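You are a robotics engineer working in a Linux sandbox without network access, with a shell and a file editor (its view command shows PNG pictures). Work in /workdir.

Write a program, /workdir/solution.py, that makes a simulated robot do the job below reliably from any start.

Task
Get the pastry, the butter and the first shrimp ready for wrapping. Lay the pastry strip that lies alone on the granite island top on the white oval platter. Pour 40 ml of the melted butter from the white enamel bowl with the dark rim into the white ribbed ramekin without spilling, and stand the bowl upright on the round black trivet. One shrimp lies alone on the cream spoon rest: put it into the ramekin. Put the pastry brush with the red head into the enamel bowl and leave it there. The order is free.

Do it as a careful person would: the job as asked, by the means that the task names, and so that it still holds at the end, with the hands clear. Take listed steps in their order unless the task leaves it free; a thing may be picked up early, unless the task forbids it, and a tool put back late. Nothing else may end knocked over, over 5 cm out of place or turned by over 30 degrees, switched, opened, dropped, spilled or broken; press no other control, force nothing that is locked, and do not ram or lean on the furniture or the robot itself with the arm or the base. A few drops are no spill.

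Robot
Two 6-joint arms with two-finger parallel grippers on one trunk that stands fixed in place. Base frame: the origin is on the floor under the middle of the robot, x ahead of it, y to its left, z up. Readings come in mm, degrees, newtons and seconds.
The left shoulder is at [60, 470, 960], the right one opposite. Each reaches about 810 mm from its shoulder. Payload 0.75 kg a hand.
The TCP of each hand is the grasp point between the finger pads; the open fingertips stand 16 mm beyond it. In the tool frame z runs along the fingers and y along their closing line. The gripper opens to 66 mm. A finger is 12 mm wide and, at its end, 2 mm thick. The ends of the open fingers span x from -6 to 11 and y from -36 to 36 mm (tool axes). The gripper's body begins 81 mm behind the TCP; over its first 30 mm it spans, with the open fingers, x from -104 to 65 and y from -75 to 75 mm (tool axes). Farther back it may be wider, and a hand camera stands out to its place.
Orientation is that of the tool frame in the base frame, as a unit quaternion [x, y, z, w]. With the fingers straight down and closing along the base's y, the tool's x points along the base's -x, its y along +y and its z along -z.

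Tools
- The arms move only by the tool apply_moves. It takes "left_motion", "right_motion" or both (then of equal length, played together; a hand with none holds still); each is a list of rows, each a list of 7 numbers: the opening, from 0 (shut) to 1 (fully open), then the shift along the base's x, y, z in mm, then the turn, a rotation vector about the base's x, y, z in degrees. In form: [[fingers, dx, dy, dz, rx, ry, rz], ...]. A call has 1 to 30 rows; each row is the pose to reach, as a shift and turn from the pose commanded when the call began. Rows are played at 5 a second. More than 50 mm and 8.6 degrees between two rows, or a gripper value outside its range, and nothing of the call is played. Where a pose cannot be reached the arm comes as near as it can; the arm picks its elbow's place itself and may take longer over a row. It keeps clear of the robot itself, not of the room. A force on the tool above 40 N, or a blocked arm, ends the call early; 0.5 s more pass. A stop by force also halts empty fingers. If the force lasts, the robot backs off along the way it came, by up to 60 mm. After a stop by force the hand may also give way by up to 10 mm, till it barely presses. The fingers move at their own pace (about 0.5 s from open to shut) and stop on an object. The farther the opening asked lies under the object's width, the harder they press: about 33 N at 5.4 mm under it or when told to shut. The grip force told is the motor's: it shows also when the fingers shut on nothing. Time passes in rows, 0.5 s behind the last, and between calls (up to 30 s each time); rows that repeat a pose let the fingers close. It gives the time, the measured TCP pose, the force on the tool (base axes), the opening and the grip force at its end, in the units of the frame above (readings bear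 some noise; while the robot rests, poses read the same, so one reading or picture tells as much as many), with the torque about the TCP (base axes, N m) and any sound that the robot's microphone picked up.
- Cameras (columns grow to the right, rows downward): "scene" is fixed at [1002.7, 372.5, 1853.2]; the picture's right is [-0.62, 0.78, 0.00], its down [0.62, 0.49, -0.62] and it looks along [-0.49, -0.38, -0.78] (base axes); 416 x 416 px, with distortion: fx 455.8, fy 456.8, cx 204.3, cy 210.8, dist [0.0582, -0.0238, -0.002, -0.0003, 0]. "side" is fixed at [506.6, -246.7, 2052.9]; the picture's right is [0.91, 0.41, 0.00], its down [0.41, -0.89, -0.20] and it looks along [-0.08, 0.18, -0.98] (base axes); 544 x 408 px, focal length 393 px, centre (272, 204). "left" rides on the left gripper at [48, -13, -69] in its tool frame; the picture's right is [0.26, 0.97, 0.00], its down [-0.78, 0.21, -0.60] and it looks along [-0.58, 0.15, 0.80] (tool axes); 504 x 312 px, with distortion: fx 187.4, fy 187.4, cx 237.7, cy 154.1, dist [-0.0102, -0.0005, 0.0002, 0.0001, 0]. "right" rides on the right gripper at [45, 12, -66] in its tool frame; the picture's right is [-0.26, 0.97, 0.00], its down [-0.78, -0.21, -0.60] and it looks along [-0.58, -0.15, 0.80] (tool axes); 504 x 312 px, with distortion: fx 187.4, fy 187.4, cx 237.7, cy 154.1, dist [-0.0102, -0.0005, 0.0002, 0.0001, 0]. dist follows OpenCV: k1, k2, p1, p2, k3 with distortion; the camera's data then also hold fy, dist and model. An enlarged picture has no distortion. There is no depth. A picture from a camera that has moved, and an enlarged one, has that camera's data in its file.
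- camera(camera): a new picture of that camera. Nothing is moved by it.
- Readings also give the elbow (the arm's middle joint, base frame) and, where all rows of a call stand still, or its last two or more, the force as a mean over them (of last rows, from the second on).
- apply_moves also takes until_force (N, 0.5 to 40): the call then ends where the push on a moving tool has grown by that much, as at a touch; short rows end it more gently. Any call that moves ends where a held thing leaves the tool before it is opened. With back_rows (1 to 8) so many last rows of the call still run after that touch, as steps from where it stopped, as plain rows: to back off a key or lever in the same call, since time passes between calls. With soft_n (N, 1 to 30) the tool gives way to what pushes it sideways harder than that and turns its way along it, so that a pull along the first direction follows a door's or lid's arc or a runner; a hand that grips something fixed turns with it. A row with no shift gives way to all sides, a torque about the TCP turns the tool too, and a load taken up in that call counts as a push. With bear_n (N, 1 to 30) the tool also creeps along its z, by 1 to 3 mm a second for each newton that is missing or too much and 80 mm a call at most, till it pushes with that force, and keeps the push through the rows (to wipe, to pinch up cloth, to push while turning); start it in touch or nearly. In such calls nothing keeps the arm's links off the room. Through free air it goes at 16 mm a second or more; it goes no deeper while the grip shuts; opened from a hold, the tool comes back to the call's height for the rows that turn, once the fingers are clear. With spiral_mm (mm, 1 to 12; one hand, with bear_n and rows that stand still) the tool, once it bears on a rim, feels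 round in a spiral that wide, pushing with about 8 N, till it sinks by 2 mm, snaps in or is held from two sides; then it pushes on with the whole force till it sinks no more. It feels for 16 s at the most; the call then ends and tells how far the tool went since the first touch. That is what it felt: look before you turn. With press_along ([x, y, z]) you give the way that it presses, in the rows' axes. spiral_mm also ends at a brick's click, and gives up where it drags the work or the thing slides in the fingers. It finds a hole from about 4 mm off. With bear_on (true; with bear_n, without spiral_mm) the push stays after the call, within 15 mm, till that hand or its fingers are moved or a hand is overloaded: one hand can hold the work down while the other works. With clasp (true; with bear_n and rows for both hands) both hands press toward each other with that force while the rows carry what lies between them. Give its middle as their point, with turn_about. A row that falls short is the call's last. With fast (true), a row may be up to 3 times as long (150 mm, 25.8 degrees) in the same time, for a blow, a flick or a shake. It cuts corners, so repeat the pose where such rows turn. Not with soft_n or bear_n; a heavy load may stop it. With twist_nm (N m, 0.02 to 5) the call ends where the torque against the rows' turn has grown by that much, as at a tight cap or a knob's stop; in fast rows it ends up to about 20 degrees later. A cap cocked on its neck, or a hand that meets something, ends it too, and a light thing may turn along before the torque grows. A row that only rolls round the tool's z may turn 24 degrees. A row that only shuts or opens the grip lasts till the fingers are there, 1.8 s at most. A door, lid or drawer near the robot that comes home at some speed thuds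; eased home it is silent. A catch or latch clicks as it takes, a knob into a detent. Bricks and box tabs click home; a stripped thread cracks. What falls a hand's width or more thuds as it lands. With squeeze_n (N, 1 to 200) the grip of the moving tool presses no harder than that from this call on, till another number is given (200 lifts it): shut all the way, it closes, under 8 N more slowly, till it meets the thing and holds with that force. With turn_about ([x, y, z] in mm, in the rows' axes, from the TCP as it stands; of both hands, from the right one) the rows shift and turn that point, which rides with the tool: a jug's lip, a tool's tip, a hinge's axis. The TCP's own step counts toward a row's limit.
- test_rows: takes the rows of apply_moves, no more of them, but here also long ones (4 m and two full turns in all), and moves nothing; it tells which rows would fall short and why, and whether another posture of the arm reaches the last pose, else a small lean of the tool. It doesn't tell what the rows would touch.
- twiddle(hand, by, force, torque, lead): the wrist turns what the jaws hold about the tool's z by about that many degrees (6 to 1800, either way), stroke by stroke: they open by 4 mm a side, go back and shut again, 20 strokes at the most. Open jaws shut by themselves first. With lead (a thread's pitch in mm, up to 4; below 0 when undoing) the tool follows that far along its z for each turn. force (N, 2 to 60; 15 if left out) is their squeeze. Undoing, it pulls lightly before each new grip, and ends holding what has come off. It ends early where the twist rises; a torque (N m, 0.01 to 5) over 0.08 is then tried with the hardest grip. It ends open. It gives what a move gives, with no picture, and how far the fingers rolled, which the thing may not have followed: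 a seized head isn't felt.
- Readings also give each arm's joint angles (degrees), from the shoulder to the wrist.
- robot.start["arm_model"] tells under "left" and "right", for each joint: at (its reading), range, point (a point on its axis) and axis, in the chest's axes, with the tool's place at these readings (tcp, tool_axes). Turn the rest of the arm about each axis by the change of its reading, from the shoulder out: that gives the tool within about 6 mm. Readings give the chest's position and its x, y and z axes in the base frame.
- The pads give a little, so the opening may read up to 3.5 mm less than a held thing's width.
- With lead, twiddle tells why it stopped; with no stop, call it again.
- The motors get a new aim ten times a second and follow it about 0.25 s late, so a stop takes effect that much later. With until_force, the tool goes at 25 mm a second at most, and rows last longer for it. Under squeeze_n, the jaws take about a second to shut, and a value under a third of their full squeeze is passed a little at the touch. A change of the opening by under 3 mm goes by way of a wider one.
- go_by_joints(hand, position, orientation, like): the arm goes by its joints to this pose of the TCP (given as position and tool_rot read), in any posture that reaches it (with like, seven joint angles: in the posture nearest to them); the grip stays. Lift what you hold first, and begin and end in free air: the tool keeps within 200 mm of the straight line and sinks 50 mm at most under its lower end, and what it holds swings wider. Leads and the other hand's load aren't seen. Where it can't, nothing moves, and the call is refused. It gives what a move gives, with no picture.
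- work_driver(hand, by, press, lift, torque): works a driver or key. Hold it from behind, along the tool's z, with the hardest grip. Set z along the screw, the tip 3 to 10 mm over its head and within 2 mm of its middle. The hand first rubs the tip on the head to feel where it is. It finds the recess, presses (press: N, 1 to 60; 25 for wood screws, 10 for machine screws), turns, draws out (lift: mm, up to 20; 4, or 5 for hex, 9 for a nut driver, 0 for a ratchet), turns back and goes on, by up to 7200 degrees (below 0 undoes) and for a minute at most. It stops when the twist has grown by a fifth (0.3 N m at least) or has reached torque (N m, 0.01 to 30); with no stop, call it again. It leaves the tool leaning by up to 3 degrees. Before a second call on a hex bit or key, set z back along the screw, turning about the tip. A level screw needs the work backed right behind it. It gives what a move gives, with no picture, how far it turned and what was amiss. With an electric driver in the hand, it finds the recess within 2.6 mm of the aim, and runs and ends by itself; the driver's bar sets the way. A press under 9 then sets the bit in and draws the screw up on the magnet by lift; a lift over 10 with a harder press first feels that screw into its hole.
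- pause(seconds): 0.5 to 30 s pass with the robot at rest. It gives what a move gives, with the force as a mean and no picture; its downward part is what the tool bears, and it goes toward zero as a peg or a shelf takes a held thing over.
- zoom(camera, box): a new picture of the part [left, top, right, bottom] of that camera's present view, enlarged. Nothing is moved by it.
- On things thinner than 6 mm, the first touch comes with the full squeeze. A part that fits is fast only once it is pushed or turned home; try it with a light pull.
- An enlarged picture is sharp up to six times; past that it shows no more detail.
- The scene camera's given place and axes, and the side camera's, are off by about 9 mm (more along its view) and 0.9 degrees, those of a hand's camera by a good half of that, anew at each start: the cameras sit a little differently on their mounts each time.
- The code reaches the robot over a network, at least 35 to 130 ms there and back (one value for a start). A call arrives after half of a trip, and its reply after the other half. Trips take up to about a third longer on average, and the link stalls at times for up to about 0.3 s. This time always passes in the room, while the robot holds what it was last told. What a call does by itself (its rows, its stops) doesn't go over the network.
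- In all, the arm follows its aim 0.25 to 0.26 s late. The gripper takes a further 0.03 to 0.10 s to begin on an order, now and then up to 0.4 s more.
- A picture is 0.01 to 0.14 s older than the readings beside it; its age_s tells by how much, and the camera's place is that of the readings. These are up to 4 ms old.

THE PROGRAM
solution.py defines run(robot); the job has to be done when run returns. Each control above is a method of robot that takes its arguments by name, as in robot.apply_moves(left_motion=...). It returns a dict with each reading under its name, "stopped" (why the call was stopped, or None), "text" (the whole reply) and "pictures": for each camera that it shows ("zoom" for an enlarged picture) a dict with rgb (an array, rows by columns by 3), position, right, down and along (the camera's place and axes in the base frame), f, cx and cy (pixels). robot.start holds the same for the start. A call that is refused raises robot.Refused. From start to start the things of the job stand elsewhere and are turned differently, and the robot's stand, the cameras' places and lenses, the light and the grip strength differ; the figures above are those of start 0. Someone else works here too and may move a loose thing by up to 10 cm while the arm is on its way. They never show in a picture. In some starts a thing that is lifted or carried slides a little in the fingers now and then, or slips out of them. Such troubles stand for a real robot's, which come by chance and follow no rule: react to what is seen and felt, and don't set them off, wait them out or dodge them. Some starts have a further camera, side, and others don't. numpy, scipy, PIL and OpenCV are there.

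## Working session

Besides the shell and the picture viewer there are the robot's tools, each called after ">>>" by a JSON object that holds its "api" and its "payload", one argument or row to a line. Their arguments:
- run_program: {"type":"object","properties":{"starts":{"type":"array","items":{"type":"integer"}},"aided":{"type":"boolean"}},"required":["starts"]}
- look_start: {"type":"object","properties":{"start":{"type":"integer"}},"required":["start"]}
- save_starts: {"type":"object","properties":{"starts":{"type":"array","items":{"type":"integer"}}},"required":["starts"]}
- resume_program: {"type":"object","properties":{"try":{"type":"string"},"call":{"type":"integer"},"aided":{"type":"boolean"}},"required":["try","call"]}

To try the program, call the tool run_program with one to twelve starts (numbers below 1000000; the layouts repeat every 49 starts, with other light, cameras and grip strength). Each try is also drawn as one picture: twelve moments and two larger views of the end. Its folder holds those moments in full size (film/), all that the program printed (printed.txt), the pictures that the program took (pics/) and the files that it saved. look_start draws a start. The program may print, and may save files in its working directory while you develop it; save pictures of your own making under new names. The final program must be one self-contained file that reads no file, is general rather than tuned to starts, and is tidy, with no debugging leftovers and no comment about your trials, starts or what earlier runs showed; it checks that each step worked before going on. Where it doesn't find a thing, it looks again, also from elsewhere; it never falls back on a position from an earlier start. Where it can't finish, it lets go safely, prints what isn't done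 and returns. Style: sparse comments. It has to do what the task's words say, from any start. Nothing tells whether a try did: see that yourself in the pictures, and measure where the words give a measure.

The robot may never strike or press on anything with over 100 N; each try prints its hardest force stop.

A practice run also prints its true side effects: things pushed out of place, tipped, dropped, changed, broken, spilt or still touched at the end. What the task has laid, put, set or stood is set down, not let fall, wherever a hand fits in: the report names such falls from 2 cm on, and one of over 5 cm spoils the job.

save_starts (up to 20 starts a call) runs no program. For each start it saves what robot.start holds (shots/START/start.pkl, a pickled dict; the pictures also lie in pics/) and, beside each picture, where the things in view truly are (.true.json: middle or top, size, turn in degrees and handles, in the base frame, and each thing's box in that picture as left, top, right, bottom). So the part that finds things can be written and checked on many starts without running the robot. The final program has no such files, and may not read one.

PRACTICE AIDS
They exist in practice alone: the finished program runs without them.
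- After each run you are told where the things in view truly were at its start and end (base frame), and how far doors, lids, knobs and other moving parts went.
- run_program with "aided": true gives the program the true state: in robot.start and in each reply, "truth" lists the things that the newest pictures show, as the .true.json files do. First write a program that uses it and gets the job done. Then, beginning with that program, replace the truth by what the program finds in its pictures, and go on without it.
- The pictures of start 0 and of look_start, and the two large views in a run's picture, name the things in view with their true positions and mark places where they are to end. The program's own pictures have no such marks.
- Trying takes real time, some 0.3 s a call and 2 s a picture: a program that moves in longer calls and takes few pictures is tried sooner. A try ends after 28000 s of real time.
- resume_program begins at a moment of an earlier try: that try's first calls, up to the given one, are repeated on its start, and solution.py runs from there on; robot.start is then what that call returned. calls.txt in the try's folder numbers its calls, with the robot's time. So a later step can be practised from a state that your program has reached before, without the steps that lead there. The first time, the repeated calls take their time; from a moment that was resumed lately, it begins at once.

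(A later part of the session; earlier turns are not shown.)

View /tmp/a.png

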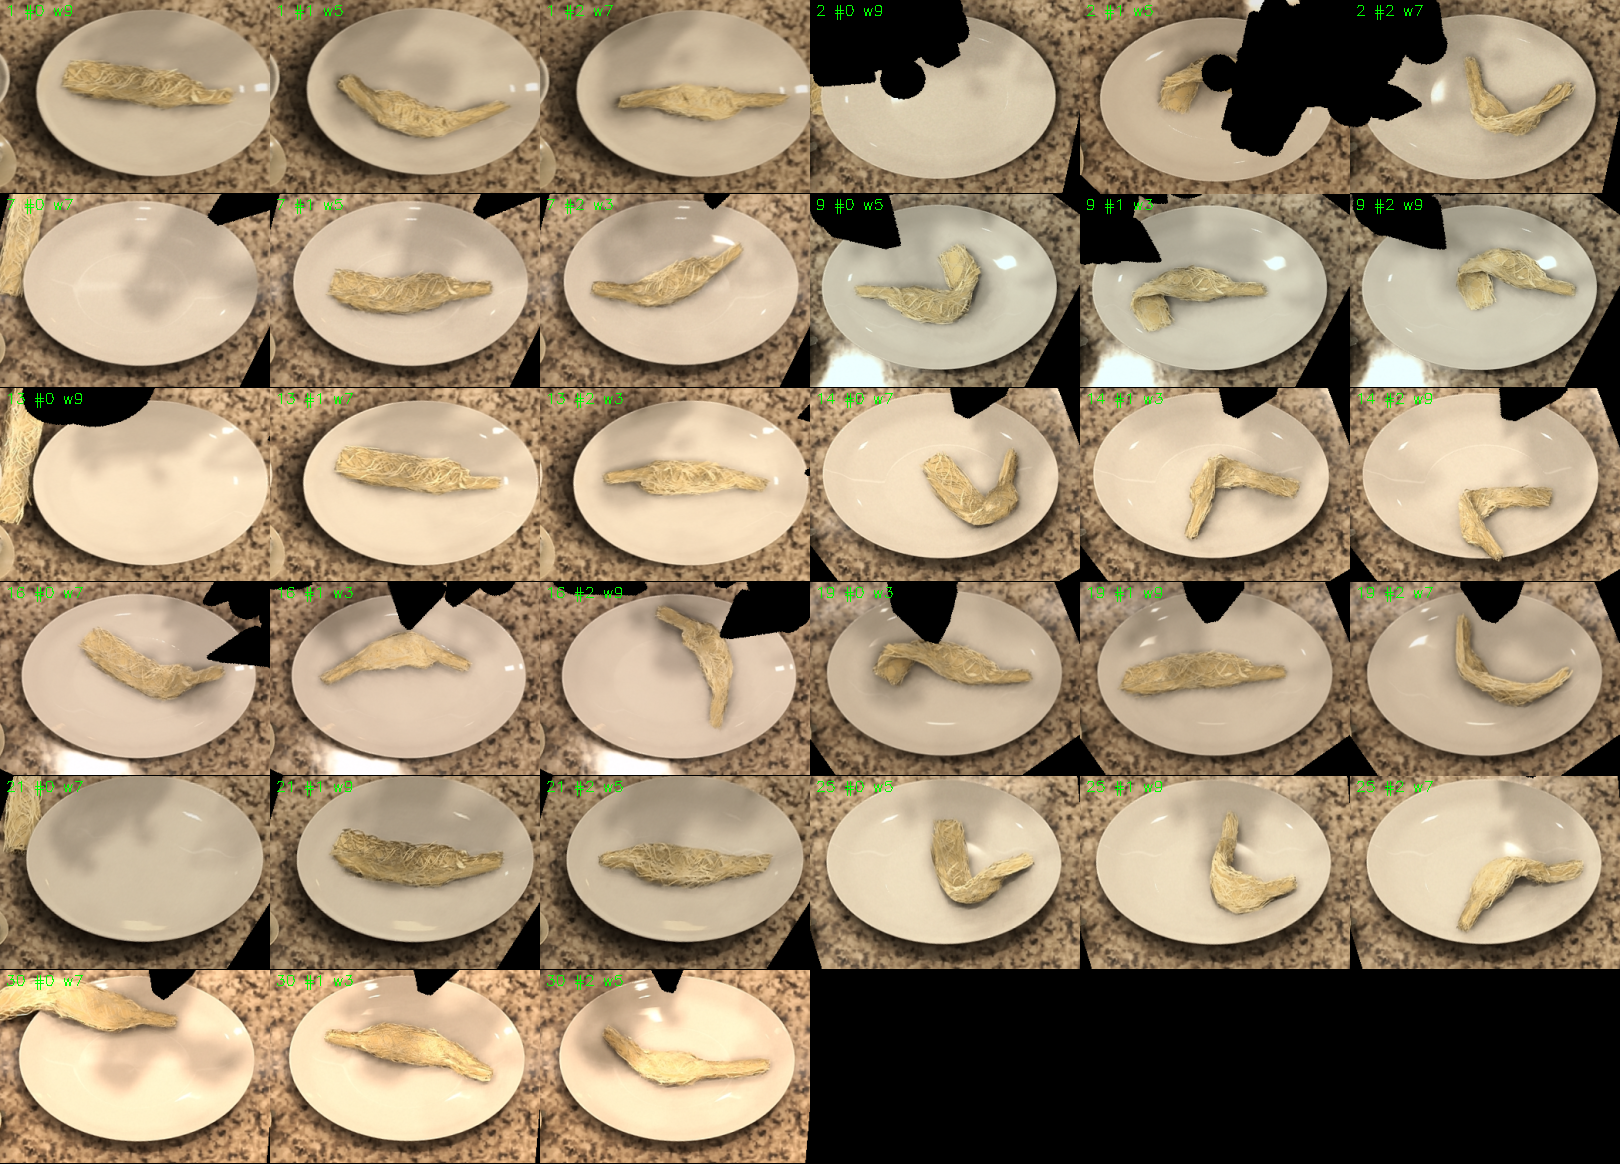

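```bash
cd /workdir && wc -l src/*.py && cat src/a_head.py src/f_rig.py
```

```text
   89 src/a_head.py
   52 src/b_kin.py
  132 src/c_room.py
  235 src/d_view.py
  272 src/e_sight.py
  314 src/f_rig.py
  290 src/g_plan.py
  182 src/h_scene.py
  291 src/i_job.py
 1857 total
"""Lays the pastry on the platter, pours the butter, puts shrimp and brush in their places.

Units are mm and degrees, in the base frame. Poses are 4 x 4 matrices.
"""
import collections
import contextlib
import copy
import itertools

import cv2
import numpy as np
from scipy.optimize import least_squares
from scipy.spatial import cKDTree
from scipy.spatial.transform import Rotation

HANDS = ("left", "right")
TOP = 914.0  # height of the island top
MIDDLE = np.array([500.0, -70.0, TOP])  # of the part of it that the arms reach
UP = np.array([0.0, 0.0, 1.0])


class Failed(Exception):
    """A step that cannot be completed."""


def unit(v):
    return v / np.linalg.norm(v, axis=-1, keepdims=True)


def heading(angle):
    a = np.radians(angle)
    return np.stack([np.cos(a), np.sin(a), 0 * a], -1)


def bearing(v):
    return np.degrees(np.arctan2(v[..., 1], v[..., 0]))


def wrap(angle):
    return (angle + 180) % 360 - 180


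def spin(axis, angle):
    """Rotation matrices about a base axis, for any array of angles."""
    a = np.radians(np.asarray(angle, float))
    i, j = (axis + 1) % 3, (axis + 2) % 3
    R = np.zeros(a.shape + (3, 3))
    R[..., axis, axis] = 1
    R[..., i, i] = R[..., j, j] = np.cos(a)
    R[..., j, i], R[..., i, j] = np.sin(a), -np.sin(a)
    return R


def turn(vector):
    return Rotation.from_rotvec(vector, degrees=True).as_matrix()


def turn_between(R0, R1):
    return Rotation.from_matrix(R1 @ np.swapaxes(R0, -1, -2)).as_rotvec(degrees=True)


def pose(p, R=np.eye(3)):
    p = np.asarray(p, float)
    T = np.zeros(np.broadcast_shapes(p.shape[:-1], R.shape[:-2]) + (4, 4))
    T[..., :3, :3], T[..., :3, 3], T[..., 3, 3] = R, p, 1
    return T


def nudge(x):
    return pose(x[:3], turn(x[3:]))


def shifted(T, v):
    return pose(v) @ T


def carry(T, points):
    return points @ np.swapaxes(T[..., :3, :3], -1, -2) + T[..., None, :3, 3]


def blend(T0, T1, steps):
    s = np.asarray(steps, float)[:, None]
    return pose(T0[:3, 3] + s * (T1[:3, 3] - T0[:3, 3]),
                turn(s * turn_between(T0[:3, :3], T1[:3, :3])) @ T0[:3, :3])


def attitude(azimuth, lean, roll=0.0):
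    """Fingers leaning from straight down toward the azimuth, then rolled about themselves."""
    return spin(2, azimuth) @ spin(1, 180 - np.asarray(lean, float)) @ spin(2, roll)


# ---------------------------------------------------------------- motion

FULL_OPENING = 66.0
PARK = np.array([-20.0, -15, 90, 0, 100, 0])
STATIONS = np.array([[2, 1, 77, 0, 102, 0], [-1, 4, 85, 24, 83, -2], [20, 17, 60, 0, 87, 110], [21, 25, 56, 0, 54, 150],
                     [16, 17, 66, -26, 81, 60], [24, -5, 90, 0, 90, -70], [36, 20, 54, 0, 96, -20]], float)
CARRY_HEIGHT = TOP + 61  # of a carried thing's lowest point
SLACK = np.array([0.09, 0.13, 0.13, 0.25, 0.2, 0.3])  # a joint does not turn back for less
STRETCHED = 50.0  # with the elbow straighter than this, the joints' friction can read as a blow
TOUCH = 0.4  # the shoulder trails its aim by more only when the hand rests on something

Grip = collections.namedtuple("Grip", "opening squeeze least most")  # least and most: openings with the thing held
GRIPS = {"strip": Grip(48, 12, -1, 14), "bowl": Grip(44, 200, 1.5, 10), "ramekin": Grip(30, 200, 1.2, 10),
         "shrimp": Grip(30, 5, 3, 26), "brush": Grip(44, 200, 8, 26)}


class Rig:
    """The robot with its two arms and its cameras."""

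    def __init__(self, robot):
        self.robot, self.reply = robot, robot.start
        self.places = {}  # the poses of the things that stand on the top
        self.lost = {}  # where things have left the hand
        self.first = {name: View(picture, name) for name, picture in robot.start["pictures"].items()}
        self.fixed = [name for name in self.first if name not in HANDS]
        self.calibration = Calibration(self.fixed)
        self.arms = {hand: Arm(self, hand) for hand in HANDS}

    @property
    def safe(self):
        """The height above which empty hands travel."""
        return max([TOP + 125] + [carry(T, SHAPES[name].skin)[:, 2].max() + 30 for name, T in self.places.items()])

    def call(self, control, **arguments):
        try:
            return getattr(self.robot, control)(**arguments)
        except self.robot.Refused as refusal:
            raise Failed(str(refusal)) from None

    def act(self, control, goals, **arguments):
        """A call that takes time and brings arms to new aims. A stop leaves both hands commanded to where they are."""
        self.reply = self.call(control, **arguments)
        reason = self.reply["stopped"]
        for arm, q in goals.items():
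            arm.aim, arm.commanded = q, forward(arm.hand, q)
        for arm in self.arms.values() if reason else ():
            arm.aim, arm.commanded = arm.q, arm.told
        for hand, arm in self.arms.items():
            if arm.load and (arm.width < GRIPS[arm.load].least or f"({hand} hand): the held" in (reason or "")):
                self.lost[arm.load], reason, arm.load = arm.tool, f"the {arm.load} has slipped", None
        if reason:
            raise Failed(reason)

    def wait(self, seconds):
        self.act("pause", {}, seconds=seconds)

    def play(self, aims, **options):
        """Plays one row for each set of commanded joint angles."""
        count = max(len(q) for q in aims.values())
        for first in range(0, count, 30):
            index = np.arange(first, min(first + 30, count))
            rows = {arm: np.asarray(q)[np.minimum(index, len(q) - 1)] for arm, q in aims.items()}
            self.act("apply_moves", {arm: q[-1] for arm, q in rows.items()},
                     **{arm.hand + "_motion": arm.motion(q) for arm, q in rows.items()}, **options)

    def sweep(self, stations):
        """Pictures of the hands' cameras from poses that both arms take as mirror images."""
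        shots = []
        for q in stations:
            goals = {arm: q * MIRROR[hand] for hand, arm in self.arms.items()}
            self.play({arm: np.r_[arm.between(arm.aim, goal), [goal]] for arm, goal in goals.items()})
            shots += [self.snap(hand) for hand in HANDS]
        return shots

    def placed(self, view):
        """Gives a view its true pose and marks what the arms hide in it."""
        view.q = self.arms[view.name].q if view.name in HANDS else None
        view.T, view.hidden = self.calibration.camera_pose(view), np.zeros_like(view.hidden)
        for arm in self.arms.values():
            view.hide(arm.hand, arm.tool, arm.width)
        return view

    def loads(self):
        return {arm.load: arm.tool @ arm.held for arm in self.arms.values() if arm.load in SHAPES}

    def snap(self, name, box=None):
        if box is None:
            return self.placed(View(self.call("camera", camera=name)["pictures"][name], name))
        return self.placed(View(self.call("zoom", camera=name, box=[int(v) for v in box])["pictures"]["zoom"], name))

    def look(self, name, point, radius):
        """An enlarged picture of the surroundings of a point, if that camera sees some of them."""
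        view = copy.copy(self.first[name])
        if name in HANDS:
            view.told = self.arms[name].told @ self.arms[name].mount
        u, size = self.placed(view).project(point), view.pixel_size(point)
        around = point + np.array([ring(share * radius, 0, 12) for share in (0.3, 0.7)])
        if size * view.f[0] < 60 or view.sample(around)[1].mean() < 0.2:
            return None
        half = max(radius / size, 20)
        return self.snap(name, [*np.maximum(u - half, 0), *np.minimum(u + half, view.size)])

    def views(self, point, radius):
        return [view for view in (self.look(name, point, radius) for name in self.first) if view]

    def tiles(self, name):
        """Enlarged pictures of a fixed camera that together cover the arms' part of the top."""
        view = self.first[name]
        u = view.project(Grid((250, -660), (781, 521), 20).at(TOP).reshape(-1, 3))
        u = u[((u > 0) & (u < view.size)).all(1)]
        zoom = np.clip(view.pixel_size(MIDDLE) / 1.3, 1, 6)
        counts = np.ceil(np.ptp(u, axis=0) / view.size * zoom).astype(int)
        size = np.ptp(u, axis=0) / counts
        corners = [u.min(0) + size * cell for cell in np.ndindex(*counts)]
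        return [self.snap(name, [*np.maximum(low - 2, 0), *np.minimum(low + size + 2, view.size)])
                for low in corners if ((u >= low) & (u <= low + size)).all(1).sum() >= 15]


class Arm:
    """One arm. Its soft joints trail their aim, by an amount that depends on the way they turn."""

    def __init__(self, rig, hand):
        self.rig, self.hand = rig, hand
        self.opening, self.squeeze = 1.0, 200
        self.load, self.held = None, None  # the name of what it holds, and its pose in the tool frame
        self.aim, self.commanded = self.q, self.told
        self.mount = np.linalg.inv(self.told) @ rig.first[hand].told
        self.way, self.bias = np.zeros(6, int), np.zeros((2, 6))

    @property
    def other(self):
        return self.rig.arms[HANDS[self.hand == "left"]]

    @property
    def q(self):
        return np.delete(self.rig.reply[self.hand + "_joint angles"], 2) * MIRROR[self.hand]

    @property
    def told(self):
        reply = self.rig.reply
        return pose(reply[self.hand + "_position"], Rotation.from_quat(reply[self.hand + "_tool_rot"]).as_matrix())

    @property
    def tool(self):
        return self.rig.calibration.correction(self.hand, self.q) @ self.told

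    @property
    def width(self):
        return self.rig.reply[self.hand + "_gripper_width"]

    def joints(self, T):
        return inverse(self.hand, T) - self.rig.calibration.zero[self.hand]

    def poses(self, q):
        return forward(self.hand, q + self.rig.calibration.zero[self.hand])

    def lag(self, q):
        """Aim less reading, for joints that turn down (first row) and up (second row)."""
        reach = np.hypot(*(skeleton(self.hand, q)[1] - SHOULDER[self.hand])[:2])
        return self.bias + [[-0.15, 0.3 - 0.0061 * reach, -0.9, -0.3, -0.45, -0.3], [0.15, -0.55, 0.1, 0.3, 0.1, 0.3]]

    def motion(self, aims):
        T, T0 = forward(self.hand, aims), self.commanded
        return np.c_[np.full(len(T), self.opening), T[:, :3, 3] - T0[:3, 3],
                     turn_between(T0[:3, :3], T[:, :3, :3])].tolist()

    def jump(self, q):
        T = forward(self.hand, q)
        self.rig.act("go_by_joints", {self: q}, hand=self.hand, position=T[:3, 3].tolist(),
                     orientation=Rotation.from_matrix(T[:3, :3]).as_quat().tolist(),
                     like=np.insert(q * MIRROR[self.hand], 2, 0).tolist())

    def between(self, q0, q1, step=45.0):
        """Rows along the straight line in joint space, none longer than step."""
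        for count in itertools.count(1):
            q = np.linspace(q0, q1, count + 1)
            T = forward(self.hand, q)
            if (np.linalg.norm(np.diff(T[:, :3, 3], axis=0), axis=1).max() < step and
                    np.linalg.norm(turn_between(T[:-1, :3, :3], T[1:, :3, :3]), axis=1).max() < min(8.2, step / 3)):
                return q[1:]

    def in_turn(self, path):
        """Where a stretched arm's shoulder and elbow would turn against each other, the lifting one goes first."""
        line = np.r_[[self.q], path]
        opposed = (np.diff(line[:, 1]) * np.diff(line[:, 2]) < 0) & (np.minimum(line[:-1, 2], line[1:, 2]) < STRETCHED)
        if not opposed.any():
            return path
        first, last = np.flatnonzero(opposed)[[0, -1]] + [0, 1]
        corners = line[[first, last]]
        R = forward(self.hand, corners)[:, :3, :3]
        corners[:, 1:3] = line[first:last + 1, 1:3].min(0)
        corners = inverse(self.hand, pose(skeleton(self.hand, corners)[1] + WRIST * R[..., 2], R))
        stops = [line[first], *np.clip(corners, JOINT_LOW, JOINT_HIGH), line[last]]
        legs = [self.between(a, b, 12 if self.load else 30) for a, b in zip(stops, stops[1:])]
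        return np.concatenate([path[:first], *legs, path[last:]])

    def aims(self, path, hold):
        """The aims that make the readings follow a path of joint angles."""
        at, aims = self.q, [self.aim]
        for q in self.in_turn(np.array(path)):
            moves = abs(q - at) > np.where((q > at) == self.way, 0.06, SLACK)
            way = np.where(moves, q > at, self.way).astype(int)
            if q[2] < STRETCHED and moves[1:3].any():
                way[1:3], moves[1:3] = way[1 + (abs(q - at) * moves)[1:3].argmax()], True
                q[1:3] = (np.maximum if way[1] else np.minimum)(q, at)[1:3]
            lag = self.lag(q)[way, range(6)]
            if (way != self.way)[:3].any() and abs(q - at).max() < 4:
                aims.extend(self.between(aims[-1], np.where(moves, at + lag, aims[-1])))
            aims.extend(self.between(aims[-1], np.where(moves, q + lag, aims[-1])))
            at, self.way = np.where(moves, q, at), way
        return np.array(aims[1:] + aims[-1:] * hold)

    def send(self, aims):
        self.rig.play({self: aims}, squeeze_n=self.squeeze)

    def follow(self, path, hold=2):
        """Plays a path of joint angles and learns from the lag at its end."""
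        aims = self.aims(path, hold)
        moved = abs(aims - self.aim).max(0) > 0
        self.send(aims)
        error = self.aim - self.q - self.lag(self.q)[self.way, range(6)]
        if abs(error).max() > 4.5:
            self.jump(self.q + self.lag(self.q)[0])
            raise Failed("the arm has not followed its aim")
        self.bias[self.way, range(6)] += 0.7 * np.clip(error, -1.5, 1.5) * moved

    def settle(self, T, tolerance=1.3):
        for _ in range(3):
            if gap(self.tool, T) > tolerance:
                self.follow([self.joints(T)], hold=1)

    def trace(self, poses, rows=10):
        """Follows a list of tool poses, taking readings every few rows."""
        self.make_way(poses)
        path = self.joints(poses)
        for part in np.array_split(path, -(-len(path) // rows)):
            self.follow(part)

    def glide(self, T, step=8.0):
        """A straight move of the tool."""
        angle = np.linalg.norm(turn_between(self.tool[:3, :3], T[:3, :3]))
        count = int(max(np.linalg.norm(T[:3, 3] - self.tool[:3, 3]), 3 * angle) / step) + 1
        self.trace(blend(self.tool, T, np.arange(1, count + 1) / count))

    def move(self, q, step=35.0):
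        self.follow(self.between(self.q, q, step))

    def lift(self, height, step=12.0):
        self.make_way(self.poses(raised(self.hand, self.q, np.array([height]))))
        self.move(raised(self.hand, self.q, height), step)

    def lower(self, z):
        """Lets the shoulder down till the TCP is at height z or the hand meets something; gives the height reached."""
        self.follow([raised(self.hand, self.q, -4.0)], hold=1)
        while self.tool[2, 3] > z + 0.8 and self.aim[1] - self.q[1] < TOUCH:
            step = np.clip((self.tool[2, 3] - z) / 3, 2, 5)
            self.send([raised(self.hand, self.aim, -step)] * 2)
        at_ease = self.aim.copy()
        at_ease[1] = self.q[1] + self.lag(self.q)[:, 1].mean()
        self.send(self.between(self.aim, at_ease))
        return self.tool[2, 3]

    def burden(self):
        """Points of the load, in the tool frame."""
        return carry(self.held, SHAPES[self.load].skin) if self.load in SHAPES else np.zeros((1, 3))

    def lowest(self, q):
        """The height of the lowest part of the hand or its load."""
        balls = np.r_[BODY[self.hand], [(0, y, 16, 10) for y in (-33, 33)], np.pad(self.burden(), ((0, 0), (0, 1)))]
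        height = (carry(self.poses(q), balls[:, :3])[..., 2] - balls[:, 3]).min(-1)
        return height - STRIP_SAG * (self.load == "strip")

    def route(self, goal):
        """A path to above the joint angles goal; a load is kept as low as the things on the way allow."""
        line = np.r_[[self.q], self.between(self.q, goal, 12 if self.load else 35)]
        for floor in np.linspace(CARRY_HEIGHT, self.rig.safe, 6) if self.load else [self.rig.safe]:
            path = raised(self.hand, line, np.maximum(floor - self.lowest(line), 0))
            T = self.poses(path)
            if min(spare(self.hand, T, self.width, self.rig.places).min(),
                   clearance(carry(T, self.burden()), self.rig.places).min()) > 11:
                break
        return np.r_[self.between(self.q, path[0], 8 if self.load else 20), path[1:]]

    def travel(self, goal):
        """Goes to above the joint angles goal."""
        self.make_way(self.poses(np.r_[self.route(goal), [goal]]))
        self.follow(self.route(goal))

    def make_way(self, poses):
        """Withdraws whichever hand is free if these poses come near the other arm."""
        if self.other.gap_to(poses).min() < 25:
            (self if self.other.load else self.other).park()

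    def park(self):
        self.follow(self.route(PARK * MIRROR[self.hand]))

    def hull(self, T):
        return np.concatenate([arm_balls(self.hand, T)[0][:, ::2], T[:, None, :3, 3], carry(T, self.burden()[::5])], 1)

    def gap_to(self, T, own=None):
        """The distance of the other arm, at each of the tool poses T, from this one (or from its poses own)."""
        mine = self.hull(self.tool[None] if own is None else own)
        return cKDTree(mine.reshape(-1, 3)).query(self.other.hull(T))[0].min(1) - 75

    def set_fingers(self, width, squeeze=200):
        self.opening, self.squeeze = width / FULL_OPENING, squeeze
        self.send([self.aim] * 3)


def gap(T0, T1):
    """How far two poses lie apart; a degree counts as 1.5 mm."""
    return np.hypot(np.linalg.norm(T0[:3, 3] - T1[:3, 3]), 1.5 * np.linalg.norm(turn_between(T0[:3, :3], T1[:3, :3])))
```

```bash
cd /workdir && cat src/i_job.py
```

```text
# ---------------------------------------------------------------- the job

BUTTER, ML_PER_DEGREE = 40.0, 5.5


class Job:
    def __init__(self, robot):
        self.rig = Rig(robot)
        self.scene, self.places = Scene(self.rig), self.rig.places
        self.volume = 0.0  # of the butter in the ramekin, as last measured
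        self.tilt = 0.0  # the farthest that the bowl has been tipped
        self.home = None  # where the ramekin stood before it was moved aside
        self.taken_at = {}
        self.upset = False  # whether something has failed since the last look round

    # taking and putting

    def approach(self, arm, T):
        """Brings the hand to just over the pose T while the other hand's camera watches."""
        q, point = arm.joints(T), T[:3, 3]
        poses = arm.poses(raised(arm.hand, q, np.array([0.0, 70, 140])))
        self.scene.point_camera(plan_viewpoint(arm.other, point, self.places, [300, 380, 460], 55, None, poses))
        arm.travel(q)
        self.scene.confirm(point)
        arm.move(raised(arm.hand, q, 25), 12)
        arm.settle(above(arm.hand, T, 25))
        self.scene.confirm(point)

    def descend(self, arm, T, beyond):
        """Goes down to the pose T and feels on for as much as beyond."""
        self.approach(arm, T)
        if arm.lower(T[2, 3] - beyond) > T[2, 3] + 10:
            raise Failed("something is in the hand's way")

    def take(self, name, plan, beyond=0.0):
        arm, grip = self.rig.arms[best([plan], f"take the {name}").hand], GRIPS[name]
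        arm.set_fingers(grip.opening)
        self.descend(arm, plan.pose, beyond)
        arm.set_fingers(0, grip.squeeze)
        if not grip.least < arm.width < grip.most:
            raise Failed(f"the fingers missed the {name}")
        arm.load, arm.held, self.taken_at[name] = name, np.linalg.inv(arm.tool) @ plan.place, arm.tool
        self.places.pop(name, None)
        return arm

    def release(self, arm, width):
        if arm.load in SHAPES:
            self.places[arm.load] = arm.tool @ arm.held
        arm.load = None
        arm.set_fingers(width)
        arm.lift(45)

    def put(self, arm, plan, width, beyond):
        self.descend(arm, best([plan], f"put the {arm.load} down").pose, beyond)
        self.release(arm, width)

    def regard(self, arm):
        """Finds out how the load now sits in the fingers."""
        outline = OUTLINES[arm.load]
        views = self.rig.views(carry(arm.tool @ arm.held, outline.points).mean(0), outline.radius + 30)
        others = [view for view in views if view.name != arm.hand]
        T = outline.refine(others, arm.tool, SLIPS[arm.load], (12, 8, 5, 3, 2), arm.held)
        support, seen = outline.support(views, T)
        if seen > 0.5 and support > 0.55 * seen:
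            arm.held = np.linalg.inv(arm.tool) @ T

    # the pastry

    def pastry_laid(self):
        if self.scene.holder("strip"):
            return False
        points, platter = self.scene.inspect_strip(), self.scene.inspect("platter")
        local = carry(np.linalg.inv(platter), points)
        return np.mean(np.hypot(local[:, 0], local[:, 1] / PLATTER_OVAL) < PLATTER_LENGTH - 3) > 0.97

    def take_strip(self):
        plan = plan_strip_grasp(self.scene.strip, self.places)
        arm = self.take("strip", plan, HOVER + 7)
        self.scene.strip, arm.held = None, np.linalg.inv(plan.pose) @ plan.place
        arm.lift(STRIP_SAG + 40)
        return arm

    def lay_pastry(self):
        arm = self.scene.holder("strip") or self.take_strip()
        plan = best([plan_drape(arm.hand, arm.held, self.places)], "lay the pastry")
        arm.travel(arm.joints(plan.place))
        self.scene.confirm(self.places["platter"][:3, 3])
        arm.glide(plan.place)
        arm.glide(above(arm.hand, plan.pose, 15))
        arm.lower(plan.pose[2, 3])
        self.release(arm, 40)

    # the butter

    def butter_poured(self):
        return self.volume > BUTTER - 3

    def take_bowl(self):
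        for name in ("trivet", "ramekin", "bowl"):
            self.scene.inspect(name)
        arm = self.take("bowl", plan_bowl_grasp(self.places))
        arm.lift(CARRY_HEIGHT - TOP, 5)
        return arm

    def measure(self, viewer):
        ramekin = self.places["ramekin"]
        view = self.rig.look(viewer.hand, ramekin[:3, 3] + 25 * UP, 66)
        if not view or not self.scene.stays("ramekin", [view]):
            raise Failed("the ramekin has moved")
        ramekin = OUTLINES["ramekin"].refine([view.apart_from(self.rig.loads())], ramekin, [2, 2, 0, 0, 0, 0])
        self.volume = butter_volume(view, ramekin)

    def pour_butter(self):
        arm = self.scene.holder("bowl") or self.take_bowl()
        ramekin = self.scene.inspect("ramekin")
        self.regard(arm)
        score, yaw, way = plan_pour(arm.hand, arm.held, self.places)
        if not np.isfinite(score):
            raise Failed("there is no room or reach to pour")

        def tipped(tilt):
            return pouring(ramekin, yaw, way, np.array(tilt, float)) @ np.linalg.inv(arm.held)

        arm.travel(arm.joints(tipped(25)))
        azimuth = np.sign(way) * np.clip(abs(way) - 25, 105, 130)
        self.scene.point_camera(best([plan_viewpoint(arm.other, ramekin[:3, 3] + 25 * UP, self.places, [210, 250], 42,
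                                                     azimuth, tipped([25, 45, 62]))], "watch the butter"))
        self.regard(arm)
        arm.glide(tipped(30), 5)
        self.regard(arm)
        self.tilt = max(self.tilt - 5, 32)
        try:
            self.measure(arm.other)
            while not self.butter_poured():
                self.tilt += np.clip((BUTTER - self.volume - 8) / ML_PER_DEGREE / 3, 0.4, 2)
                if self.tilt > 95:
                    raise Failed("the bowl is empty")
                arm.glide(tipped(self.tilt), 4)
                self.rig.wait(0.7)
                self.measure(arm.other)
                if self.volume > BUTTER - 4:
                    arm.follow([arm.joints(tipped(self.tilt - 8))])
                    self.rig.wait(1.5)
                    self.measure(arm.other)
        finally:
            if arm.load:
                arm.glide(tipped(25), 6)

    def bowl_stands(self):
        if self.scene.holder("bowl"):
            return False
        bowl = self.scene.inspect("bowl")
        return "trivet" in self.places and np.linalg.norm(bowl[:2, 3] - self.places["trivet"][:2, 3]) < 30

    def stand_bowl(self):
        arm = self.scene.holder("bowl") or self.take_bowl()
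        self.scene.inspect("trivet")
        self.regard(arm)
        plan = plan_bowl_stand(arm.hand, arm.held, bearing((arm.tool @ arm.held)[:3, 0]), self.places)
        self.put(arm, plan, GRIPS["bowl"].opening, 8)
        self.places["bowl"] = plan.place

    # the shrimp

    def shrimp_in(self):
        if "shrimp" not in self.taken_at or self.scene.holder("shrimp"):
            return False
        self.places.pop("shrimp", None)
        ramekin, views = self.scene.look_into("ramekin")
        return any(shows_shrimp(view, ramekin) for view in views if view.name in HANDS)

    def move_ramekin(self, target):
        start = self.places["ramekin"]
        arm = self.take("ramekin", plan_ramekin_move(target, self.places))
        there = shifted(arm.tool, target - start[:3, 3])
        try:
            arm.lift(RAMEKIN_LIFT, 4)
            arm.glide(above(arm.hand, there, RAMEKIN_LIFT), 6)
        finally:
            if arm.load:
                arm.lower(there[2, 3] - 6)
                self.release(arm, GRIPS["ramekin"].opening)
                self.places["ramekin"] = pose([*self.places["ramekin"][:2, 3], TOP])

    def take_shrimp(self):
        for name in ("ramekin", "rest", "shrimp"):
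            self.scene.inspect(name)
        here, target = self.places["ramekin"][:3, 3], plan_room_for_shrimp(shrimp_grasps(self.places), self.places)
        if (target != here).any():
            self.home = here if self.home is None else self.home
            self.move_ramekin(target)
            for name in ("ramekin", "rest", "shrimp"):
                self.scene.inspect(name)
        return self.take("shrimp", plan_shrimp_grasp(shrimp_grasps(self.places), self.places))

    def put_shrimp(self):
        arm = self.scene.holder("shrimp") or self.take_shrimp()
        self.put(arm, plan_shrimp_put(arm.hand, arm.held, self.places), 24, 12)

    def ramekin_back(self):
        return self.home is None or np.linalg.norm(self.scene.inspect("ramekin")[:3, 3] - self.home) < RAMEKIN_PLAY

    def return_ramekin(self):
        self.move_ramekin(self.home)

    # the brush

    def brush_in(self):
        if "brush" not in self.taken_at or self.scene.holder("brush"):
            return False
        bowl, views = self.scene.look_into("bowl")
        return any(shows_brush(view, bowl) for view in views)

    def put_brush(self):
        arm = self.scene.holder("brush")
        if not arm:
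            for name in ("bowl", "brush"):
                self.scene.inspect(name)
            arm = self.take("brush", plan_brush_grasp(self.places), HOVER + 7)
            arm.lift(CARRY_HEIGHT - TOP)
        self.regard(arm)
        self.put(arm, plan_brush_put(arm.hand, arm.held, self.places), 34, 0)
        self.scene.stowed.add("brush")

    # trying again and giving up

    def recover(self):
        for arm in self.rig.arms.values():
            if not arm.load and not arm.opening:
                arm.set_fingers(30)
            arm.follow(arm.route(arm.q))
        for arm in self.rig.arms.values():
            if not arm.load:
                arm.park()
                arm.jump(PARK * MIRROR[arm.hand])
        self.scene.update(set(self.places))
        self.upset = False

    def complete(self, done, act):
        """Tries a step till it is seen to be done; gives what went wrong if it never is."""
        trouble = "it does not stay in place"
        for tries_left in range(6, -1, -1):
            try:
                if self.upset:
                    self.recover()
                if done():
                    return None
                if tries_left:
                    act()
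            except Failed as failure:
                trouble, self.upset = str(failure), True
        return trouble

    def let_go(self, *kept):
        """Sets down what the hands hold, if possible where it came from."""
        for arm in self.rig.arms.values():
            if arm.load and arm.load not in kept:
                back, width = self.taken_at[arm.load], GRIPS[arm.load].opening
                for action in (lambda: arm.travel(arm.joints(back)), lambda: arm.lower(TOP),
                               lambda: self.release(arm, width)):
                    with contextlib.suppress(Failed):
                        action()

    def run(self):
        steps = {"lay the pastry on the platter": (self.pastry_laid, self.lay_pastry),
                 "pour the butter": (self.butter_poured, self.pour_butter),
                 "stand the bowl on the trivet": (self.bowl_stands, self.stand_bowl),
                 "put the shrimp into the ramekin": (self.shrimp_in, self.put_shrimp),
                 "stand the ramekin back": (self.ramekin_back, self.return_ramekin),
                 "put the brush into the bowl": (self.brush_in, self.put_brush)}
        for _ in range(3):
            with contextlib.suppress(Failed):
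                self.scene.survey()
                break
        else:
            print("Not done: the whole job (the top cannot be surveyed).")
            return
        for step, (done, act) in steps.items():
            trouble = self.complete(done, act)
            if trouble:
                print(f"Not done: {step} ({trouble}).")
                self.let_go(*["bowl"] * (act == self.pour_butter))
        for arm in 2 * list(self.rig.arms.values()):
            with contextlib.suppress(Failed):
                arm.park()


def run(robot):
    Job(robot).run()
```

```bash
cd /workdir && cat src/g_plan.py
```

```text
# ---------------------------------------------------------------- planning

Plan = collections.namedtuple("Plan", "score hand pose place", defaults=(None, None, None))
NO_PLAN = Plan(-np.inf)
FINGERTIPS = np.array([2.5, 0, 16])
HOVER = 5.0  # flat things are planned with the fingertips this far over the ground, which is then felt for


def combinations(*values):
    return [a.ravel() for a in np.meshgrid(*values, indexing="ij")]


def best(plans, purpose=None):
    plan = max([NO_PLAN, *plans], key=lambda plan: plan.score)
    if purpose and plan.pose is None and plan.place is None:
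        raise Failed(f"there is no room or reach to {purpose}")
    return plan


def comfort(hand, T):
    """0 for poses far from the joints' limits and from a stretched elbow, down to minus infinity out of reach."""
    q = inverse(hand, T)
    slack = np.minimum(3 * joint_room(q), q[..., 2] - 25)
    return np.where(slack > 4, 2 * np.log(np.clip(slack, 4, 30) / 30), -np.inf)


def spare(hand, T, width, places):
    """By how much the arm keeps farther from things than it needs to."""
    centres, radii = arm_balls(hand, T)
    least = np.minimum((centres[..., 2] - radii).min(-1) - TOP, clearance(centres, places, radii)) - 6
    free = least > -2
    fingers = carry(T[free], np.concatenate(finger_points(width)))
    least[free] = np.min([least[free], clearance(fingers, without(places, "rest")) - 4,
                          3 * clearance(fingers, only(places, "rest")) - 3], 0)
    return least


def safety(hand, T, width, places, heights=(0, 14, 45)):
    """0 for poses that the arm comes down to with room to spare, down to minus infinity if it would touch."""
    room = np.full(len(T), 12.0)
    for height in heights:
        free = room > -2
        room[free] = np.minimum(room[free], spare(hand, above(hand, T[free], height), width, places))
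    return np.where(room > -2, np.interp(room, [-2, 0, 4, 12], [-8.5, -3, -0.5, 0]), -np.inf)


def ranked(hand, T, merit, width, places, count=1):
    """The indices and scores of the best tool poses, best first."""
    bound = merit + comfort(hand, T)
    order, score = np.argsort(-bound)[:np.isfinite(bound).sum()], np.full(len(T), -np.inf)
    for first in range(0, len(order), 300):
        part = order[first:first + 300]
        score[part] = bound[part] + safety(hand, T[part], width, places)
        if (score > bound[part[-1]] - 0.5).sum() >= count:
            break
    top = np.argsort(-score)[:min(count, np.isfinite(score).sum())]
    return zip(top, score[top])


def plan_put(hand, held, spots, merit, width, places):
    """The best of the poses spots for a thing that has the pose held in the tool frame."""
    T = spots @ np.linalg.inv(held)
    return best(Plan(score, hand, T[i], spots[i]) for i, score in ranked(hand, T, merit, width, places))


def pinches(skews, banks):
    """Tool poses with the fingertips' middle at the origin that close across x, with their skew and bank."""
    skew, bank, lean, flip = combinations(skews, banks, np.arange(-75.0, 76, 3), [0.0, 180])
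    return pose(np.zeros(3), spin(2, skew) @ spin(0, bank) @ attitude(0, lean, flip)) @ pose(-FINGERTIPS), skew, bank


def flat_pinches(point, along, places):
    """Pinches across a flat thing, with the fingertips just over what it lies on; their merits and skews."""
    grips, skew, _ = pinches(np.arange(-20.0, 21, 10), [0.0])
    T = pose([*point[:2], ground(point, places) + HOVER], spin(2, along)) @ grips
    T[:, 2, 3] += 6.5 * abs(T[:, 2, 0])
    return T, -(skew / 10) ** 2 - 3 * (1 + T[:, 2, 2]), skew


def rim_grips(radius, height, flare, slant, side):
    """Tool poses in a vessel's frame that pinch its wall at bearing 0, slanting along the wall."""
    return pose([radius, 0, height], spin(1, flare) @ spin(0, slant) @ spin(1, 180) @ spin(2, side))


def around(place, step):
    yaw = np.arange(0.0, 360, step)
    return place @ pose(np.zeros(3), spin(2, yaw))


def plan_viewpoint(arm, point, places, distances, elevation, azimuth=None, others=None):
    """A pose from which a hand's camera sees a point, clear of the other arm (at the poses others)."""
    wanted = elevation, distances[0]
    around_it, elevation, roll, aside, distance = combinations(
        np.arange(0.0, 360, 15), wanted[0] + np.arange(-30, 13, 6.0), np.arange(0.0, 360, 30), [12.0, 22], distances)
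    sight = attitude(around_it + 180, 90 - elevation, roll)
    R = sight @ spin(1, aside)
    T = pose(point - distance[:, None] * sight[:, :, 2] - R @ arm.mount[:3, 3], R)
    merit = -abs(elevation - wanted[0]) / 8 - (aside - 12) / 10 - 3 * np.log(distance / wanted[1])
    merit += comfort(arm.hand, T) - abs(arm.joints(T) - arm.q).max(1) / 120
    if azimuth is not None:
        merit -= (wrap(around_it - azimuth) / 25) ** 2 + abs(elevation - wanted[0]) / 4
    order = np.argsort(-merit)[:np.isfinite(merit).sum()]
    for first in range(0, len(order), 100):
        part = order[first:first + 100]
        free = (spare(arm.hand, T[part], FULL_OPENING, places) > 20) & (arm.other.gap_to(T[part], others) > 40)
        if free.any():
            return Plan(merit[part[free][0]], arm.hand, T[part[free][0]])
    return NO_PLAN


# the pastry strip

STRIP_LENGTH, STRIP_SAG = 212.0, 110.0


def plan_strip_grasp(points, places):
    """A pinch near one of the strip's ends; its place is the strip's middle, with x running away from that end."""
    plans = []
    for inset, hand in itertools.product((30, 50, 70), HANDS):
        for spot in strip_ends(points, inset):
            T, merit, _ = flat_pinches(spot[:3, 3], bearing(spot[:3, 0]), places)
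            middle = spot @ pose([STRIP_LENGTH / 2 - inset, 0, 0])
            for i, score in ranked(hand, T, merit - (inset - 30) / 15, GRIPS["strip"].opening, places, 3):
                score += plan_drape(hand, np.linalg.inv(T[i]) @ middle, places).score
                plans.append(Plan(score, hand, T[i], middle))
    return best(plans, "take the pastry")


def plan_drape(hand, held, places):
    """The tool poses from which the hanging strip is drawn down onto the platter (place) and let go (pose)."""
    plans, pinch = [], carry(np.linalg.inv(held), FINGERTIPS[None])[0] * [1, 0, 0]
    pitch, yaw = combinations(np.arange(-30.0, 31, 6), [-8.0, 0, 8])
    for way in around(places["platter"] @ pose([0, 0, PLATTER_FLOOR + 3]), 180):
        spots = way @ pose(np.zeros(3), spin(2, yaw)) @ pose(pinch, spin(1, pitch)) @ pose(-pinch)
        end = plan_put(hand, held, spots, -abs(pitch) / 20 - abs(yaw) / 8, 30, places)
        for lead in (70, 45, 20) if end.hand else ():
            start = above(hand, shifted(end.pose, lead * way[:3, 0]), STRIP_SAG + 40)
            plans.append(Plan(end.score + comfort(hand, start) / 2 + (lead - 70) / 25, hand, end.pose, start))
    return best(plans)


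# the bowl

def bowl_pose(rim_centre, yaw, way, tilt):
    """The bowl at carrying height, tipped toward the bearing way."""
    R = spin(2, way) @ spin(1, tilt) @ spin(2, yaw - way)
    p = rim_centre - BOWL_HEIGHT * R[..., 2]
    p[..., 2] = CARRY_HEIGHT - (R[..., 2, :] @ SHAPES["bowl"].skin.T).min(-1)
    return pose(p, R)


def pouring(ramekin, yaw, way, tilt):
    """The bowl tipped with its lip just short of the ramekin's middle."""
    back = 16 + BOWL_RIM * np.cos(np.radians(tilt))
    return bowl_pose(ramekin[:3, 3] - back[..., None] * heading(way), yaw, way, tilt)


def plan_pour(hand, held, places):
    """The score, the bowl's yaw and the bearing to pour toward, facing the other hand's camera."""
    way, offset = combinations(np.arange(-60.0, 61, 10), np.arange(90.0, 151, 15))
    score = -(way / 30) ** 2 - ((offset - 120) / 30) ** 2
    side = 1 if hand == "right" else -1
    way = side * (150 + way)
    for tilt in (25, 45, 62):
        bowls = pouring(places["ramekin"], way + side * offset, way, np.full(len(way), tilt))
        T = bowls @ np.linalg.inv(held)
        score += (comfort(hand, T) + safety(hand, T, 6, without(places, "bowl"), [0])) / 2
        score -= np.maximum(STRETCHED + 4 - inverse(hand, T)[:, 2], 0) / 3
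        score[clearance(carry(bowls, SHAPES["bowl"].skin), without(places, "bowl")) < 8] = -np.inf
    i = score.argmax()
    return score[i], way[i] + side * offset[i], way[i]


def plan_bowl_stand(hand, held, yaw, places):
    spots = around(places["trivet"] @ pose([0, 0, TRIVET_HEIGHT]), 10)
    merit = -abs(wrap(bearing(spots[:, :3, 0]) - yaw)) / 60
    return plan_put(hand, held, spots, merit, GRIPS["bowl"].opening, without(places, "bowl"))


def plan_bowl_grasp(places):
    """A pinch of the bowl's wall from which it can be poured and then stood on the trivet."""
    plans, bowls = [], around(places["bowl"], 5)
    for hand, slant, side in itertools.product(HANDS, (40, 25, 10), (-90, 90)):
        grip = rim_grips(73.4, 60.4, BOWL_FLARE, slant * (1 if hand == "right" else -1), side)
        score, yaw, _ = plan_pour(hand, np.linalg.inv(grip), places)
        score += plan_bowl_stand(hand, np.linalg.inv(grip), yaw, places).score - (40 - slant) / 20
        merit = score - abs(wrap(bearing(bowls[:, :3, 0]) - yaw)) / 60
        plans.append(plan_put(hand, np.linalg.inv(grip), bowls, merit, GRIPS["bowl"].opening, places))
    return best(plans, "take the bowl")


# the shrimp and the ramekin

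RAMEKIN_LIFT, RAMEKIN_PLAY = 12.0, 40.0  # how high it is carried, and how far from its place it may be left


def shrimp_grasps(places):
    """The best pinches across the shrimp's body, were the ramekin not there; place is where the pinch turns it."""
    grips, skew, bank = pinches(np.arange(-32, 33, 8.0), np.arange(-24, 25, 8.0))
    i, depth = combinations(range(1, 12), [4.0, 2.0, 0.0])
    upright = spin(2, bearing(np.gradient(SHRIMP, axis=0))[i]) @ spin(0, 180 * (places["shrimp"][2, 2] < 0))
    spots = places["shrimp"] @ pose(SHRIMP[i], upright) @ pose(-depth[:, None] * UP)
    T = (spots[:, None] @ grips).reshape(-1, 4, 4)
    merit = -((skew / 21) ** 2 + (bank / 21) ** 2 + (0.15 * (4 - depth) ** 2 + 0.07 * (i - 5.5) ** 2)[:, None]).ravel()
    plans = []
    for hand in HANDS:
        for k, _ in ranked(hand, T, merit, GRIPS["shrimp"].opening, without(places, "shrimp", "ramekin"), 200):
            spot, turned = spots[k // len(grips)], pose(np.zeros(3), spin(2, skew[k % len(grips)]))
            plans.append(Plan(merit[k], hand, T[k], spot @ turned @ np.linalg.inv(spot) @ places["shrimp"]))
    return plans


def free_grasps(grasps, places, count):
    for hand, group in itertools.groupby(grasps, lambda plan: plan.hand):
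        merit, _, T, turned = map(np.array, zip(*group))
        for i, score in ranked(hand, T, merit, GRIPS["shrimp"].opening, without(places, "shrimp"), count):
            yield Plan(score, hand, T[i], turned[i])


def plan_shrimp_grasp(grasps, places):
    """The best pinch with which the shrimp can also be put into the ramekin."""
    return best(Plan(score + plan_shrimp_put(hand, np.linalg.inv(T) @ turned, places).score / 2, hand, T, turned)
                for score, hand, T, turned in free_grasps(grasps, places, 4))


def plan_shrimp_put(hand, held, places):
    yaw, roll, pitch, drop = combinations(np.arange(0.0, 360, 15), *[np.arange(-36.0, 37, 12)] * 2, np.arange(0, 31, 6))
    R = spin(2, yaw) @ spin(0, roll + 180 * (held[2, 2] > 0)) @ spin(1, pitch)
    body = SHRIMP @ np.swapaxes(R, 1, 2)
    p = places["ramekin"][:3, 3] - R @ SHRIMP_MIDDLE
    p[:, 2] = places["ramekin"][2, 3] + RAMEKIN_FLOOR + 8 + drop - body[..., 2].min(1)
    fall = drop + body[..., 2].mean(1) - body[..., 2].min(1)
    return plan_put(hand, held, pose(p, R), -(fall / 12) ** 2, 24, without(places, "shrimp"))


def plan_ramekin_move(target, places):
    """A pinch of the ramekin's rim with which it can be set down at the target."""
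    slant, side, depth = combinations(np.arange(-52.0, 53, 4), [-90.0, 90], [4.0, 1, -2])
    grips = pose(-depth[:, None] * UP) @ rim_grips(42, RAMEKIN_HEIGHT, 0, slant, side) @ pose(FINGERTIPS * [-1, 0, 0])
    T = (around(places["ramekin"], 10)[:, None] @ grips).reshape(-1, 4, 4)
    shift, width, plans = target - places["ramekin"][:3, 3], GRIPS["ramekin"].opening, []
    for hand in HANDS:
        merit = comfort(hand, shifted(T, shift)) - np.tile(abs(slant) / 40 + (4 - depth) / 4, 36)
        for share, height in ((1, 0), (0.5, RAMEKIN_LIFT)):
            free = np.isfinite(merit)
            merit[free] += safety(hand, shifted(T[free], share * shift), width, without(places, "ramekin"), [height])
        plans += [Plan(score, hand, T[i], places["ramekin"]) for i, score in ranked(hand, T, merit, width, places)]
    return best(plans)


def plan_room_for_shrimp(grasps, places):
    """Where the ramekin had best stand while the shrimp is taken."""
    home, options = places["ramekin"], []
    for distance, way in zip(*combinations([22, 33, 60, 80, 100, 125], np.arange(0, 360, 15))):
        path = shifted(home, np.linspace(15, distance, 5)[:, None] * heading(way))
        if clearance(carry(path, SHAPES["ramekin"].skin), without(places, "ramekin")).min() > 6:
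            cost = distance / 100 + 0.7 * (distance > RAMEKIN_PLAY)
            options.append((best(free_grasps(grasps, {**places, "ramekin": path[-1]}, 1)).score - cost, cost, path[-1]))
    plans = [plan_shrimp_grasp(grasps, places)._replace(place=home)]
    for score, cost, spot in sorted(options, key=lambda option: -option[0]):
        if score > best(plans).score + 0.5 and (len(plans) < 9 or best(plans) is NO_PLAN):
            score = plan_ramekin_move(spot[:3, 3], places).score / 2 - cost
            plans.append(Plan(score + plan_shrimp_grasp(grasps, {**places, "ramekin": spot}).score, place=spot))
    return best(plans, "take the shrimp").place[:3, 3]


# the brush

def plan_brush_put(hand, held, places):
    """The head on the bowl's floor, the handle over its rim."""
    pitch, roll = combinations([34.0, 29, 39, 44], [0.0, -9, 9, -18, 18])
    tip = [28, 0, 7] + (2 * np.maximum(34 - pitch, 0) + abs(roll) / 4)[:, None] * UP
    spots = around(places["bowl"], 10)[:, None] @ pose(tip, spin(1, pitch) @ spin(0, roll)) @ pose([-BRUSH_LENGTH, 0, 0])
    merit = np.tile(-abs(pitch - 34) / 4 - abs(roll) / 7, len(spots))
    return plan_put(hand, held, spots.reshape(-1, 4, 4), merit, 34, without(places, "brush"))


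def plan_brush_grasp(places):
    plans, brush = [], places["brush"]
    for hand, along in itertools.product(HANDS, (-58, -74)):
        pinch = brush[:3, 3] + along * brush[:3, 0]
        T, merit, skew = flat_pinches(pinch, bearing(brush[:3, 0]), places)
        merit -= abs(along + 58) / 20
        for i, score in ranked(hand, T, merit, GRIPS["brush"].opening, without(places, "brush"), 15):
            turned = pose(pinch, spin(2, skew[i])) @ shifted(brush, -pinch)
            score += plan_brush_put(hand, np.linalg.inv(shifted(T[i], -HOVER * UP)) @ turned, places).score
            plans.append(Plan(score, hand, T[i], turned))
    return best(plans, "take the brush")
```

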